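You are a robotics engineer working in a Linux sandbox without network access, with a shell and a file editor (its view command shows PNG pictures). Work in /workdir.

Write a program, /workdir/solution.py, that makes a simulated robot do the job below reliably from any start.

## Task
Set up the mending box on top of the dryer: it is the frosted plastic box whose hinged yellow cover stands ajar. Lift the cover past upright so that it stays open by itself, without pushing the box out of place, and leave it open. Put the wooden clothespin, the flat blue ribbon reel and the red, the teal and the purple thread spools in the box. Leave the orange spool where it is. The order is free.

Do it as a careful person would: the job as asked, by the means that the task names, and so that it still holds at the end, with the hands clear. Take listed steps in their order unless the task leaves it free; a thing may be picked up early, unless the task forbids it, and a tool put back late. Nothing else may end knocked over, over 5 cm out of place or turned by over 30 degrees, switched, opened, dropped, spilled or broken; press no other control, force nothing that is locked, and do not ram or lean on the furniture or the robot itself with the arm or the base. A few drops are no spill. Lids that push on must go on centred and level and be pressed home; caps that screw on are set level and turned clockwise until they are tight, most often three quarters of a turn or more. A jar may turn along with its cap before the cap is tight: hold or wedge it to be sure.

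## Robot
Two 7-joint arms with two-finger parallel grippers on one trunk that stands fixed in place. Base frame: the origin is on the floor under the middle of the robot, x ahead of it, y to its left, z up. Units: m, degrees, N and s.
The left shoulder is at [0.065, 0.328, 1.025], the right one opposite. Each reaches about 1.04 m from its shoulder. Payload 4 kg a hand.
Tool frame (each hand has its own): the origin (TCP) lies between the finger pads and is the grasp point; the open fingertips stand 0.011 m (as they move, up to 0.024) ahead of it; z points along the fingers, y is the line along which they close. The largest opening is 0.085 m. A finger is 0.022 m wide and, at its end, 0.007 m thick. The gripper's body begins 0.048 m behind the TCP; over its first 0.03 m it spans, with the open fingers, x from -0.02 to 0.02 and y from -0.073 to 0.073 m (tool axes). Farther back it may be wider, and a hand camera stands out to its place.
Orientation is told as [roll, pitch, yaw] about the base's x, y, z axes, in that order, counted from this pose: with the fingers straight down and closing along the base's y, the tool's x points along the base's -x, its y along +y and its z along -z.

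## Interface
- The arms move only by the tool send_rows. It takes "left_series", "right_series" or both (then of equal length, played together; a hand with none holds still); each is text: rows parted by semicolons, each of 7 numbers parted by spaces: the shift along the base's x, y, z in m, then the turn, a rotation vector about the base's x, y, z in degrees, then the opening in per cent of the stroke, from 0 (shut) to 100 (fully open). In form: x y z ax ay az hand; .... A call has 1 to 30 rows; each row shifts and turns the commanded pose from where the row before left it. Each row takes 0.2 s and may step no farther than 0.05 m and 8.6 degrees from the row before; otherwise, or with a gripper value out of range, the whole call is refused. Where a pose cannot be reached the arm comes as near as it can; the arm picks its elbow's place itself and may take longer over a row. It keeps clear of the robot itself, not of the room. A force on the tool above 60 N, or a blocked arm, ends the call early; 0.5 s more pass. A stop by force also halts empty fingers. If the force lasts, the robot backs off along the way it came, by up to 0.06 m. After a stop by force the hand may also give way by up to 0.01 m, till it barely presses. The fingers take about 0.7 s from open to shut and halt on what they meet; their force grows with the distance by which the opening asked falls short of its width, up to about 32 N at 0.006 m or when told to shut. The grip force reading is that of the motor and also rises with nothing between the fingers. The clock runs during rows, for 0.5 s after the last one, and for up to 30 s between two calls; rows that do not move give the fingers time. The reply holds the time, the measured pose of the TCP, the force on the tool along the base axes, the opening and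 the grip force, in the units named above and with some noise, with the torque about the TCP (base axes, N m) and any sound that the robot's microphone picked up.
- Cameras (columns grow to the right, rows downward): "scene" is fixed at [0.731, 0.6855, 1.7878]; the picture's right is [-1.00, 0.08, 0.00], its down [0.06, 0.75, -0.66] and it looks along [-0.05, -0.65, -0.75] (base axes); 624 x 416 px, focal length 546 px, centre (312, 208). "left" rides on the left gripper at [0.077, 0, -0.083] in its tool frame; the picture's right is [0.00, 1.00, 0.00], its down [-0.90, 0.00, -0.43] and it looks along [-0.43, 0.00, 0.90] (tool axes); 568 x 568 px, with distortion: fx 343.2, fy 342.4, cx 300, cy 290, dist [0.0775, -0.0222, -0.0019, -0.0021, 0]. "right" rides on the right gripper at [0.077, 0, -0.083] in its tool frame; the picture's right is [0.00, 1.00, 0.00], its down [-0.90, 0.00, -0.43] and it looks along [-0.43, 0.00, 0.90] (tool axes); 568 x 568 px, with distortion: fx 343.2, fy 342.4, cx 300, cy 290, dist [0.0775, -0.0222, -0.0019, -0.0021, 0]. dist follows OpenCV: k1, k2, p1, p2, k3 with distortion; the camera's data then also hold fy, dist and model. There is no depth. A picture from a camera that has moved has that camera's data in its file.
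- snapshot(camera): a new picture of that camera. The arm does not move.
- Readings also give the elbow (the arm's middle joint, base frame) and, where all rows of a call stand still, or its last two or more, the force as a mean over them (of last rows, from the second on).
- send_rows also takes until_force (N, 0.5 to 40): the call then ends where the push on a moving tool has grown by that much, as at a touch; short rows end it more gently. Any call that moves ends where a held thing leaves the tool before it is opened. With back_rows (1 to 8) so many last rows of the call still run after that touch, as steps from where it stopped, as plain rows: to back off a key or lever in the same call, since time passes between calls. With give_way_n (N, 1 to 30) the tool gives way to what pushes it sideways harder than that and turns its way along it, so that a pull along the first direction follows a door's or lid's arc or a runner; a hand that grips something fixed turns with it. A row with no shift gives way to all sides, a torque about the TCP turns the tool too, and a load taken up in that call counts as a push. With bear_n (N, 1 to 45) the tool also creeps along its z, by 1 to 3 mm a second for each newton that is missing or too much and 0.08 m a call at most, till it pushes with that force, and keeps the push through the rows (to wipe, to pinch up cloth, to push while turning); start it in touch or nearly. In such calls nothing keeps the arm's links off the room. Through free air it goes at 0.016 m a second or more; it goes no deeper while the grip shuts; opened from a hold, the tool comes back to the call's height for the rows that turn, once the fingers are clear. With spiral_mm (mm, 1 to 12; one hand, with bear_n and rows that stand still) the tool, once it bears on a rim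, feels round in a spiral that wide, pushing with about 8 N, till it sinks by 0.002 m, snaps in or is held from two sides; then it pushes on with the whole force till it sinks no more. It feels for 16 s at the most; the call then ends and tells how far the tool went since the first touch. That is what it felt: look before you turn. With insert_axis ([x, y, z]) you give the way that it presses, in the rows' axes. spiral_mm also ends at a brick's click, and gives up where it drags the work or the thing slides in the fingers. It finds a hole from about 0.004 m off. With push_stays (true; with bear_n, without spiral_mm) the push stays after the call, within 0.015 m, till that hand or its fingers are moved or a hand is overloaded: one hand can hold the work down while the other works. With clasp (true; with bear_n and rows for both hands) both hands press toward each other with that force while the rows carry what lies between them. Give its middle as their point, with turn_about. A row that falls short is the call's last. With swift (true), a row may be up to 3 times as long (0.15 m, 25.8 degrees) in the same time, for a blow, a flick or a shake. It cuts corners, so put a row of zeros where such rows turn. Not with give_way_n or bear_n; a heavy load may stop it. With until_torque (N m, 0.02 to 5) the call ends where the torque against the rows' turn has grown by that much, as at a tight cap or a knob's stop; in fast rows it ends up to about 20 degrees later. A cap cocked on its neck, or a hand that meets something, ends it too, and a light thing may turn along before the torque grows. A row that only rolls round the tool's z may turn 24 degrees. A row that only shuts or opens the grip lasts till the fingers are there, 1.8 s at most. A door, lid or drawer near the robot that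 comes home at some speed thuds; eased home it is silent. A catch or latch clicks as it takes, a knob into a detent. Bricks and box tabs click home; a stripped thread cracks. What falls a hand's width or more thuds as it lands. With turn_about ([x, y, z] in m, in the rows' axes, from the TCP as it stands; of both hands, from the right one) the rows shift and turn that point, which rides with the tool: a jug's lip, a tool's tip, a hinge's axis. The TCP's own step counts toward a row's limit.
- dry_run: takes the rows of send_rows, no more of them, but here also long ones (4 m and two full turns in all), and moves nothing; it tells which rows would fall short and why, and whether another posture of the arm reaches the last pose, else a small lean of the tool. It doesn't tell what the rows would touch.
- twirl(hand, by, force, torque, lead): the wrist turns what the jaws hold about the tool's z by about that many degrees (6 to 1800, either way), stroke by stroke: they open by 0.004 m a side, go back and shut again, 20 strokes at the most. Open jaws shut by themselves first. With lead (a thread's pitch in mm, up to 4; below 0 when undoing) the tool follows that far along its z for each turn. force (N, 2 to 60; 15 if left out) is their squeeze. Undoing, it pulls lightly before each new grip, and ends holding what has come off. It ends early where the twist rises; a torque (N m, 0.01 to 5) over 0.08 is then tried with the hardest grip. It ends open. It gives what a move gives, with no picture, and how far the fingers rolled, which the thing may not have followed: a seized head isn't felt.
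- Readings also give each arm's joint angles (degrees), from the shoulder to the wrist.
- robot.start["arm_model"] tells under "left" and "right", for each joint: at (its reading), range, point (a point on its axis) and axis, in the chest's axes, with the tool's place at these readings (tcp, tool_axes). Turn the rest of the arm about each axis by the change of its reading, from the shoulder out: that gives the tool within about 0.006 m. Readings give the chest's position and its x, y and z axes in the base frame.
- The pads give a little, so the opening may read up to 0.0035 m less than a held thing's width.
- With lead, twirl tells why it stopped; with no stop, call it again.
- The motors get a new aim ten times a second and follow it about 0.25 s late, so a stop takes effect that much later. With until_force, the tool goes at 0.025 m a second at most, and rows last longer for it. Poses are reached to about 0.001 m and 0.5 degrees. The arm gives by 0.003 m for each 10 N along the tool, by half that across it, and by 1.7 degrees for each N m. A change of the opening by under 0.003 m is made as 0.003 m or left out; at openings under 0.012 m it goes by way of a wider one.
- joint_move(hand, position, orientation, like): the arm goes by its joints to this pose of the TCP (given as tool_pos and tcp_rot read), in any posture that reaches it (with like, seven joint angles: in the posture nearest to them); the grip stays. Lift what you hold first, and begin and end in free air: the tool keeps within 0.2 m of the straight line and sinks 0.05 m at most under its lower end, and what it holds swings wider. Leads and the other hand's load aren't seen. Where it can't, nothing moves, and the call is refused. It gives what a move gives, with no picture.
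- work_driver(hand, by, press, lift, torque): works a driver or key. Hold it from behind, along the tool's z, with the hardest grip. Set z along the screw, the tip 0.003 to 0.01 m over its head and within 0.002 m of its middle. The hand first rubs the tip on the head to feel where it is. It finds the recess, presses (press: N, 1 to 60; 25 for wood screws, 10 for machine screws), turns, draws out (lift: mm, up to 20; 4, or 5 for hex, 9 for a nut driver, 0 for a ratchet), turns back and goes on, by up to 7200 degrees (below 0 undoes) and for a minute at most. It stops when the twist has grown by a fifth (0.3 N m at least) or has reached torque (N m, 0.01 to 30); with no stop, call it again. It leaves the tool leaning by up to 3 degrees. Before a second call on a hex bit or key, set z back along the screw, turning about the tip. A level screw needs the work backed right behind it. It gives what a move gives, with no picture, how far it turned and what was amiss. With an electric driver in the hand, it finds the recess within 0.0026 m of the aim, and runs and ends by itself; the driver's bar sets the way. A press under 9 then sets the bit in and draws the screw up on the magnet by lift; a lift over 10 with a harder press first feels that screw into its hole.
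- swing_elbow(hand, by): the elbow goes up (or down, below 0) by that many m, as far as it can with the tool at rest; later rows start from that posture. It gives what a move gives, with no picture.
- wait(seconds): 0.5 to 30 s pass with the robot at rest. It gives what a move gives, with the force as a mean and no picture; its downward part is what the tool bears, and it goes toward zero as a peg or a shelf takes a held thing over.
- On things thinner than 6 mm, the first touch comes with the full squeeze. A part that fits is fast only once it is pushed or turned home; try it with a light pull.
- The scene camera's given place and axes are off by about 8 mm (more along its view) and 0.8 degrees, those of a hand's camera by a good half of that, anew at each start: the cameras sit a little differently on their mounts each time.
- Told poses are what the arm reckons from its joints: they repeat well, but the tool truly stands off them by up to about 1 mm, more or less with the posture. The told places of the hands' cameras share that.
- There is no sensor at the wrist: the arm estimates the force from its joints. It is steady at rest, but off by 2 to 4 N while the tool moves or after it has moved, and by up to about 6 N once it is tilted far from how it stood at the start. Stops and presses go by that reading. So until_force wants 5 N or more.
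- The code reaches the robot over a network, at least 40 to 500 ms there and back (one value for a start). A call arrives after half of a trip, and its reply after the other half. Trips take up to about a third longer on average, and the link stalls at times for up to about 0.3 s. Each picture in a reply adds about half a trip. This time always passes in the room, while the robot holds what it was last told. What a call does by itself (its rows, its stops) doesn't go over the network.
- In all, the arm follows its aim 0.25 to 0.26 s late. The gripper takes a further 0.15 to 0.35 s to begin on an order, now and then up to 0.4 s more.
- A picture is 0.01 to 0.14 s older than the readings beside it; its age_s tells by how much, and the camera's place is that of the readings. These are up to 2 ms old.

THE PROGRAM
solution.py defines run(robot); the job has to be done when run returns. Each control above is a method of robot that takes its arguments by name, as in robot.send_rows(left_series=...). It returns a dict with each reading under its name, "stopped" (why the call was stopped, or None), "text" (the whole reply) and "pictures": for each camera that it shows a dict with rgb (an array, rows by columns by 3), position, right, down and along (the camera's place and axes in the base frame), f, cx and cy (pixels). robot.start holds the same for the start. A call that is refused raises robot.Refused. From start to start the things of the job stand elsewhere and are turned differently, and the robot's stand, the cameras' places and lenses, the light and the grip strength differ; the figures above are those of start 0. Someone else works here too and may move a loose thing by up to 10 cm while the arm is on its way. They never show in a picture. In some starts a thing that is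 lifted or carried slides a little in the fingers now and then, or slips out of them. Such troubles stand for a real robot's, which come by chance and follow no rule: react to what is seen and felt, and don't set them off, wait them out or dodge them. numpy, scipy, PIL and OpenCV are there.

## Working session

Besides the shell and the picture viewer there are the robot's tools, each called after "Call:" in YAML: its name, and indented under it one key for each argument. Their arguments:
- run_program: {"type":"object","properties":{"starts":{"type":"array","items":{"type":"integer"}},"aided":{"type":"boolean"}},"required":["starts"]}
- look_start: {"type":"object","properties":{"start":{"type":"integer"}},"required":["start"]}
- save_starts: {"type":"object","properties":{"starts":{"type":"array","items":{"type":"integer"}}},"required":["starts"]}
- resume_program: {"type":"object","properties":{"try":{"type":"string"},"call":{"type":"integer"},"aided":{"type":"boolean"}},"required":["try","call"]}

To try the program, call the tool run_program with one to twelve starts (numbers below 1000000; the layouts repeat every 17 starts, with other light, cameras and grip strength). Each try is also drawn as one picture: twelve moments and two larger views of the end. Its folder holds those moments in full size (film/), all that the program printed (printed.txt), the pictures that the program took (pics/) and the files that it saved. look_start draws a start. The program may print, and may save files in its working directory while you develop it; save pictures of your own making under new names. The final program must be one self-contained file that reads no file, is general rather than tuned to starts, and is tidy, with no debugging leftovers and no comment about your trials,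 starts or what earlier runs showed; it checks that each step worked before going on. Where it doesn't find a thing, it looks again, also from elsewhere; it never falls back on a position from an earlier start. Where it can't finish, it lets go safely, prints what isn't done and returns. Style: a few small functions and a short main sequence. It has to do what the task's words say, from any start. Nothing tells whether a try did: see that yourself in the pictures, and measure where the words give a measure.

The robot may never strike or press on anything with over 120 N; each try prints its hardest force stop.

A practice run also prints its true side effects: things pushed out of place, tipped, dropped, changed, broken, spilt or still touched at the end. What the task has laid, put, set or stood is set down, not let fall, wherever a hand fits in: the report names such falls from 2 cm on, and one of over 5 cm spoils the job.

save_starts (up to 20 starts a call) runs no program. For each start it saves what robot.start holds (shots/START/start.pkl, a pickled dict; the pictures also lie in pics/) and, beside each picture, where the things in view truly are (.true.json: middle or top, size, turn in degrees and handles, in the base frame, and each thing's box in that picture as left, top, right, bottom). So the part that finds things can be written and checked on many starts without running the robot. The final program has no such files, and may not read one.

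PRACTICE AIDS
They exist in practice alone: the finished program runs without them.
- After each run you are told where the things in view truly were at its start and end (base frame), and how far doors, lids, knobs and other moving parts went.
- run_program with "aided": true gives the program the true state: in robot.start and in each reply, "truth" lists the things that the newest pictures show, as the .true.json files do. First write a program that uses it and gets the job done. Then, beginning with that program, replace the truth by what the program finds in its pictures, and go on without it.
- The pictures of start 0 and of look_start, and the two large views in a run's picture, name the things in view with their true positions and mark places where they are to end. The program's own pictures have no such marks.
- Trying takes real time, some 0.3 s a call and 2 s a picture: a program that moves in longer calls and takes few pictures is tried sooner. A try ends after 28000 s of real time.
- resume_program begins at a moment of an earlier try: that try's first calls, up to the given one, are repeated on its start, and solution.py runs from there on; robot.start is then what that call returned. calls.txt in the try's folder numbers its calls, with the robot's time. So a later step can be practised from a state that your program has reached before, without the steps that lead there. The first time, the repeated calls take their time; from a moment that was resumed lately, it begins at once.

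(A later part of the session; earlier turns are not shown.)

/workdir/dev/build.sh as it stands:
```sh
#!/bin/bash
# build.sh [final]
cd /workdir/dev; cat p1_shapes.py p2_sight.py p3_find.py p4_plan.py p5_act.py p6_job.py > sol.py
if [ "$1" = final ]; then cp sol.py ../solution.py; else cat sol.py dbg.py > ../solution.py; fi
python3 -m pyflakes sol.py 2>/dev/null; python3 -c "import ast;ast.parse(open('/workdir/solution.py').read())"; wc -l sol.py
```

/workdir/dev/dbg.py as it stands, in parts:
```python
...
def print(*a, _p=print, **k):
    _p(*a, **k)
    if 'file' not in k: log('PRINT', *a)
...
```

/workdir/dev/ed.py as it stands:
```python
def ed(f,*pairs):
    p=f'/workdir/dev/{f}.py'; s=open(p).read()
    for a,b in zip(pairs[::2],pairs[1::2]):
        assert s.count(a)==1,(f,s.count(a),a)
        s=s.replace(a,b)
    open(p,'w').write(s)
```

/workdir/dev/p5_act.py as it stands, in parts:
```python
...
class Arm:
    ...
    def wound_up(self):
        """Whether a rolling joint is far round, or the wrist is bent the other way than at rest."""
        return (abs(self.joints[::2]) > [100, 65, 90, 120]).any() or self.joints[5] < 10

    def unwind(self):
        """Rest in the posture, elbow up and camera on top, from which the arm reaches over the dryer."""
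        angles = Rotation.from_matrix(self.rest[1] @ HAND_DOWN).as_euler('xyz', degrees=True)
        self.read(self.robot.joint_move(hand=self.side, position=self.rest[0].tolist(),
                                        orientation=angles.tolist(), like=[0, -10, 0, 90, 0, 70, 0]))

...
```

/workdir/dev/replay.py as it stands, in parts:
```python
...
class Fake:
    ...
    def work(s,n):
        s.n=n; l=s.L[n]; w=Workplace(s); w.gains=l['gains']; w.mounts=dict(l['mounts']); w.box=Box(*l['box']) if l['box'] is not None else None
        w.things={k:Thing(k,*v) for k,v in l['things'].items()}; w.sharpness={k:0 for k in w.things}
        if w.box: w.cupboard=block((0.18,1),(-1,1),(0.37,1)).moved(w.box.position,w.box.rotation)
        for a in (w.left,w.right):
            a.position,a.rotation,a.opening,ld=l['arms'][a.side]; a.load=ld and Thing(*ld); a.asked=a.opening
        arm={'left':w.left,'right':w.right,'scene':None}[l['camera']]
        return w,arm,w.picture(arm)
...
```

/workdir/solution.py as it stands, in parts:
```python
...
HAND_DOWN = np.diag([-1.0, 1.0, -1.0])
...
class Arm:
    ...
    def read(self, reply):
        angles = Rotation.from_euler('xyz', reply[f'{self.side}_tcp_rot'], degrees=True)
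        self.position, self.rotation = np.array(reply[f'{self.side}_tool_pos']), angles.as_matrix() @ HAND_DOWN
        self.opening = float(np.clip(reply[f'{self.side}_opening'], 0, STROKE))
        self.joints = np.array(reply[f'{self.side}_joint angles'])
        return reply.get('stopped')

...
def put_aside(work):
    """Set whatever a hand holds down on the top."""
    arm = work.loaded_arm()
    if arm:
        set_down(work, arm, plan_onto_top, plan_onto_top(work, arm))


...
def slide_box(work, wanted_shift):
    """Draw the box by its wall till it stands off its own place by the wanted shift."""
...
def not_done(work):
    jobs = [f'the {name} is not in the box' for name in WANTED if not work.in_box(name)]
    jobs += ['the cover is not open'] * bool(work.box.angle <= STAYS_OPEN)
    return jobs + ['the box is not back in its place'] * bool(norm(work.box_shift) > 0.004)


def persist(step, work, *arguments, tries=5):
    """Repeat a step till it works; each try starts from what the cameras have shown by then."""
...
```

View /workdir/dev/m1.png

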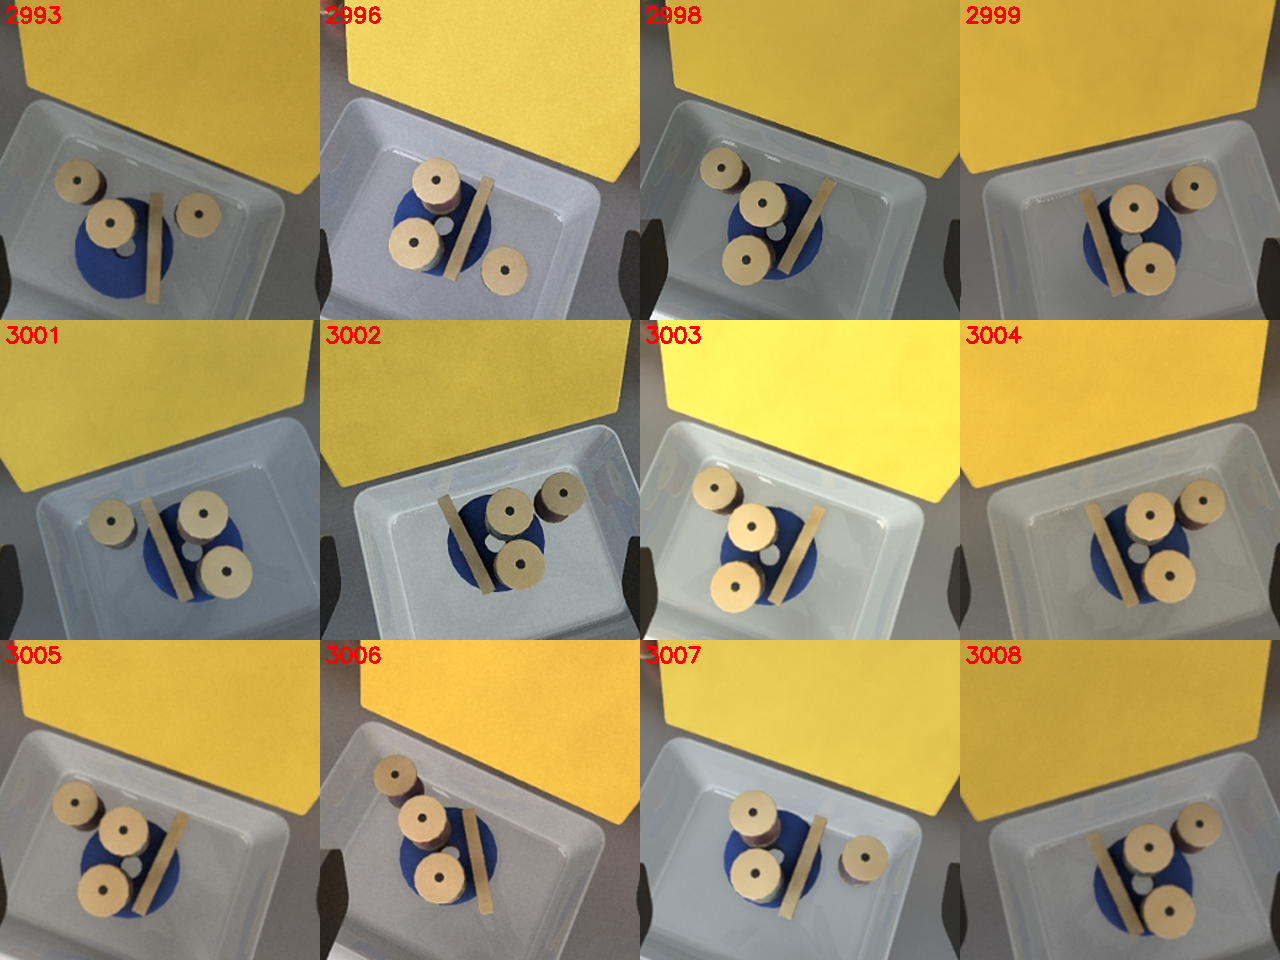

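View /workdir/runs/017_start3001/film.png

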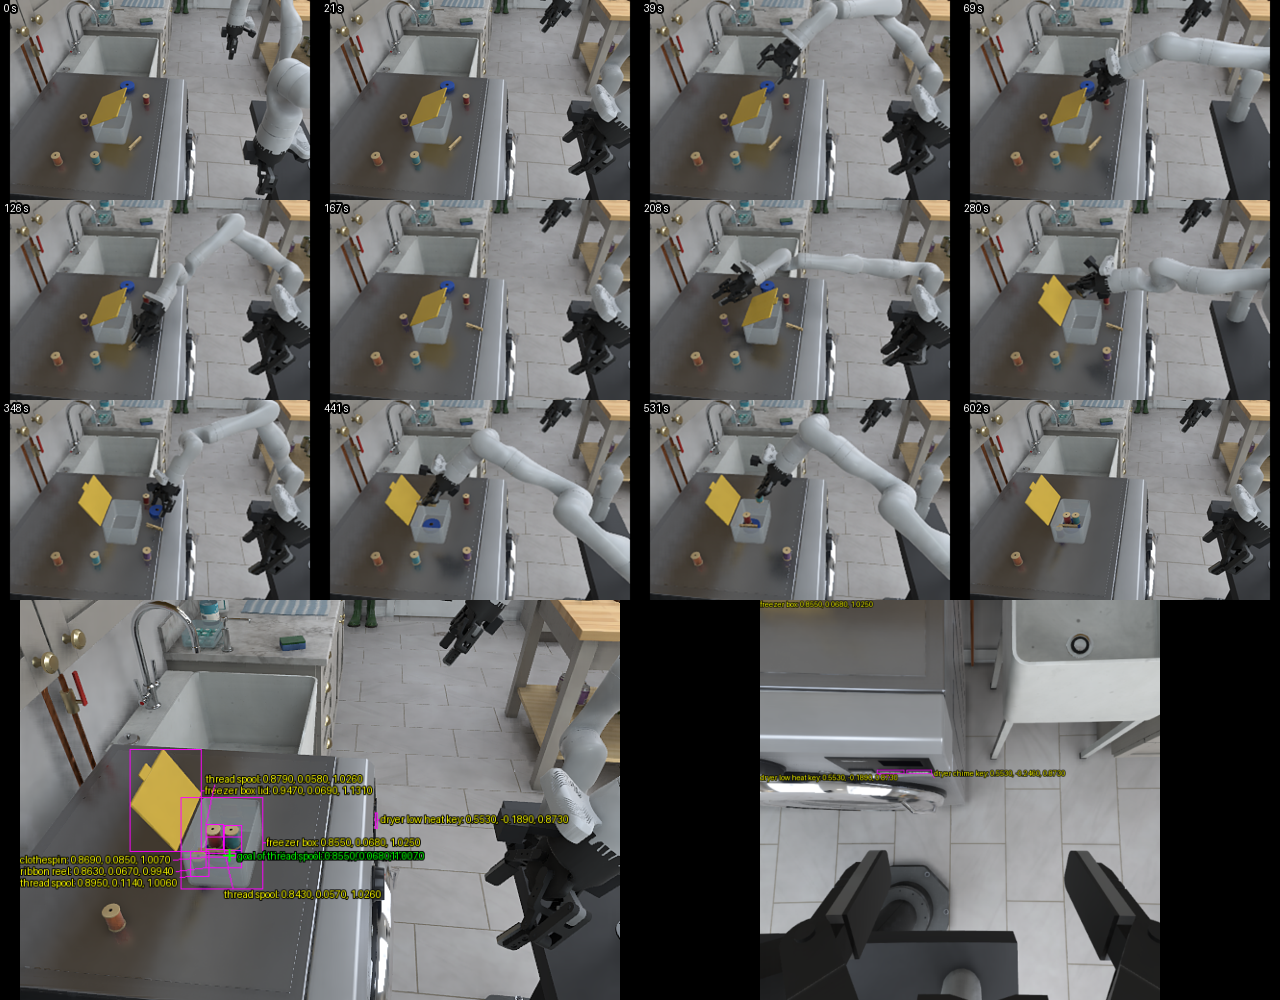

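```bash
cd /workdir; cp solution.py dev/final_017.py; python3 - <<'EOF'
import cv2,numpy as np
d='/workdir/runs/017_start2996/pics/'
ims=[cv2.imread(d+f) for f in ('081_left.png','087_left.png','091_left.png','096_left.png')]
cv2.imwrite('/workdir/dev/m2.png',np.hstack([cv2.resize(i,(400,400),interpolation=cv2.INTER_AREA) for i in ims]))
EOF
cat dev/p1_shapes.py dev/p2_sight.py dev/p3_find.py dev/p4_plan.py dev/p5_act.py > solution.py; cat >> solution.py <<'EOF'


def run(robot):
    for side in ('right', 'left'):
        arm = Arm(robot, side)
        print(side, arm.position, arm.joints, arm.opening)
        for k in range(4):
            if arm.wound_up():
                try:
                    arm.unwind(); print(k, 'ok', arm.joints)
                except robot.Refused as e:
                    print(k, 'refused', e)
EOF
```

```text
(no output)
```

View /workdir/dev/m2.png

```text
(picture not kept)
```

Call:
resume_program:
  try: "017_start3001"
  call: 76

```text
start 3001: the program ran to its end; ended at 257 s after 2 calls; force stops 0; side effects: none; picture: runs/018_start3001/film.png
truly, at the start (base frame, m): freezer box lid middle [0.856, 0.07, 1.105], turned to 28.8 degrees (shut 0.0, open 125.0); clothespin middle [0.753, 0.139, 0.983], turned 153.0 degrees; freezer box middle [0.85, 0.07, 1.025], turned -90.0 degrees; ribbon reel middle [0.855, -0.206, 0.99], turned -146.0 degrees; thread spool middle [0.979, 0.053, 1.002], turned -17.0 degrees; thread spool middle [0.746, -0.102, 1.002], turned 9.0 degrees; thread spool middle [0.877, 0.233, 1.002], turned 33.0 degrees; dryer chime key middle [0.553, -0.246, 0.873], slid to -0.0 (shut 0.0, open 0.002); dryer low heat key middle [0.553, -0.189, 0.873], slid to -0.0 (shut 0.0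, open 0.002); washer chime key middle [0.553, 0.49, 0.873], slid to -0.0 (shut 0.0, open 0.002); dryer more dry key middle [0.553, -0.132, 0.873], slid to -0.0 (shut 0.0, open 0.002); washer soak key middle [0.553, 0.547, 0.873], slid to -0.0 (shut 0.0, open 0.002); dryer power key middle [0.553, 0.124, 0.851], slid to -0.0 (shut 0.0, open 0.002); dryer program dial middle [0.546, 0.041, 0.902], turned to 0.0 degrees (shut 0.0, open 315.0); washer hot key middle [0.553, 0.604, 0.873], slid to -0.0 (shut 0.0, open 0.002); dryer start key middle [0.553, -0.049, 0.851], slid to -0.0 (shut 0.0, open 0.002)
truly, at the end (base frame, m): freezer box lid middle [0.813, 0.068, 1.104], turned to 28.4 degrees (shut 0.0, open 125.0); clothespin middle [0.691, 0.05, 0.983], turned 73.0 degrees; freezer box middle [0.807, 0.068, 1.025], turned -90.0 degrees; ribbon reel middle [0.855, -0.206, 0.99], turned -146.0 degrees; thread spool middle [0.699, 0.197, 1.002], turned -36.0 degrees; thread spool middle [0.746, -0.102, 1.002], turned 9.0 degrees; thread spool middle [0.877, 0.233, 1.002], turned 33.0 degrees; dryer chime key middle [0.553, -0.246, 0.873], slid to -0.0 (shut 0.0, open 0.002); washer chime key middle [0.553, 0.49, 0.873], slid to -0.0 (shut 0.0, open 0.002); dryer low heat key middle [0.553, -0.189, 0.873], slid to -0.0 (shut 0.0, open 0.002); washer soak key middle [0.553, 0.547, 0.873], slid to -0.0 (shut 0.0, open 0.002)
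truly, parts that move: freezer box lid turns from 0 (shut) to 125 (open) degrees: 28.8 at the start, 28.4 to 28.8 on the way, 28.4 at the end; dryer chime key slides from 0 (shut) to 2 (open) mm: -0 at the start, -0 to -0 on the way, -0 at the end; dryer low heat key slides from 0 (shut) to 2 (open) mm: -0 at the start, -0 to -0 on the way, -0 at the end; washer chime key slides from 0 (shut) to 2 (open) mm: -0 at the start, -0 to -0 on the way, -0 at the end; dryer more dry key slides from 0 (shut) to 2 (open) mm: -0 at the start, -0 to -0 on the way, -0 at the end; washer soak key slides from 0 (shut) to 2 (open) mm: -0 at the start, -0 to -0 on the way, -0 at the end; dryer power key slides from 0 (shut) to 2 (open) mm: -0 at the start, -0 to -0 on the way, -0 at the end; dryer program dial turns from 0 (shut) to 315 (open) degrees: 0 at the start, 0 to 0 on the way, 0 at the end
right [ 0.4188 -0.36    1.2509] [ -91.5   30.5 -134.4   86.9 -139.   -88.9  146.3] 0.0847
0 refused it found no way there; nothing moved
1 ok [ -1.7 -13.2   4.9  87.8  -2.6  75.7   6.9]
left [0.42   0.3601 1.2502] [ -0.4 -13.5   5.6  88.   -1.9  75.5   6.1] 0.0248
```

```bash
cd /workdir; cp dev/final_017.py solution.py; md5sum solution.py
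```

```text
9f568310a35e602b71676b2bcace3a49  solution.py
```

```bash
cd /workdir/dev; python3 - <<'EOF'
from ed import ed
ed('p1_shapes', "from functools import lru_cache\n", "from contextlib import suppress\nfrom functools import lru_cache\n")
ed('p5_act',
"""        \"\"\"Rest in the posture, elbow up and camera on top, from which the arm reaches over the dryer.\"\"\"
        angles = Rotation.from_matrix(self.rest[1] @ HAND_DOWN).as_euler('xyz', degrees=True)
        self.read(self.robot.joint_move(hand=self.side, position=self.rest[0].tolist(),
                                        orientation=angles.tolist(), like=[0, -10, 0, 90, 0, 70, 0]))
""",
"""        \"\"\"Rest in the posture, elbow up and camera on top, from which the arm reaches over the dryer.

        Where the robot finds no way there in several tries, the arm stays as it is.
        \"\"\"
        angles = Rotation.from_matrix(self.rest[1] @ HAND_DOWN).as_euler('xyz', degrees=True)
        for _ in range(5):
            with suppress(self.robot.Refused):
                self.read(self.robot.joint_move(hand=self.side, position=self.rest[0].tolist(),
                                                orientation=angles.tolist(), like=[0, -10, 0, 90, 0, 70, 0]))
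                return
        print(f'Trouble: the {self.side} arm found no way to its rest posture')
""")
ed('p6_job',
"""def make_room(work, name, grasp):
""",
"""def restore_box(work):
    slide_box(work, np.zeros(3))
    work.kept_free = []


def make_room(work, name, grasp):
""",
"""    put_aside(work)
    slide_box(work, np.zeros(3))
    work.kept_free = []


def clear_behind""",
"""    put_aside(work)
    restore_box(work)


def clear_behind""",
"""    for _ in range(3):
        if not_done(work) and persist(open_cover, work):
""",
"""    for _ in range(3):
        persist(restore_box, work)
        if not_done(work) and persist(open_cover, work):
""",
"""    persist(put_aside, work)
    persist(slide_box, work, np.zeros(3))
    persist(withdraw, work)
""",
"""    for step in (put_aside, restore_box, withdraw):
        persist(step, work)
""")
EOF
./build.sh final; md5sum ../solution.py; awk 'length>120' ../solution.py; tail -40 ../solution.py
```

```text
1363 sol.py
c021d4d85c472ba898264e5578864494  ../solution.py


def not_done(work):
    jobs = [f'the {name} is not in the box' for name in WANTED if not work.in_box(name)]
    jobs += ['the cover is not open'] * bool(work.box.angle <= STAYS_OPEN)
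    return jobs + ['the box is not back in its place'] * bool(norm(work.box_shift) > 0.004)


def persist(step, work, *arguments, tries=5):
    """Repeat a step till it works; each try starts from what the cameras have shown by then."""
    for attempt in range(tries):
        try:
            if attempt > 1 and work.box:
                take_stock(work)
            step(work, *arguments)
            return True
        except (Trouble, work.robot.Refused) as trouble:
            print('Trouble:', trouble)
    return False


def run(robot):
    work = Workplace(robot)
    for arm in work.arms:
        arm.follow([(arm.position * [1, 1, 0] + arm.rest[0] * UP, arm.rotation)])
        arm.unwind()
    if not persist(survey, work, tries=4):
        print('Not done: the box was not found, so nothing was touched.')
        return
    persist(clear_behind_cover, work)
    for _ in range(3):
        persist(restore_box, work)
        if not_done(work) and persist(open_cover, work):
            for name in WANTED:
                persist(stow, work, name)
                persist(put_aside, work)
            persist(inspect, work)
    for step in (put_aside, restore_box, withdraw):
        persist(step, work)
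    print('Not done: ' + '; '.join(not_done(work)) if not_done(work) else 'Done.')
```

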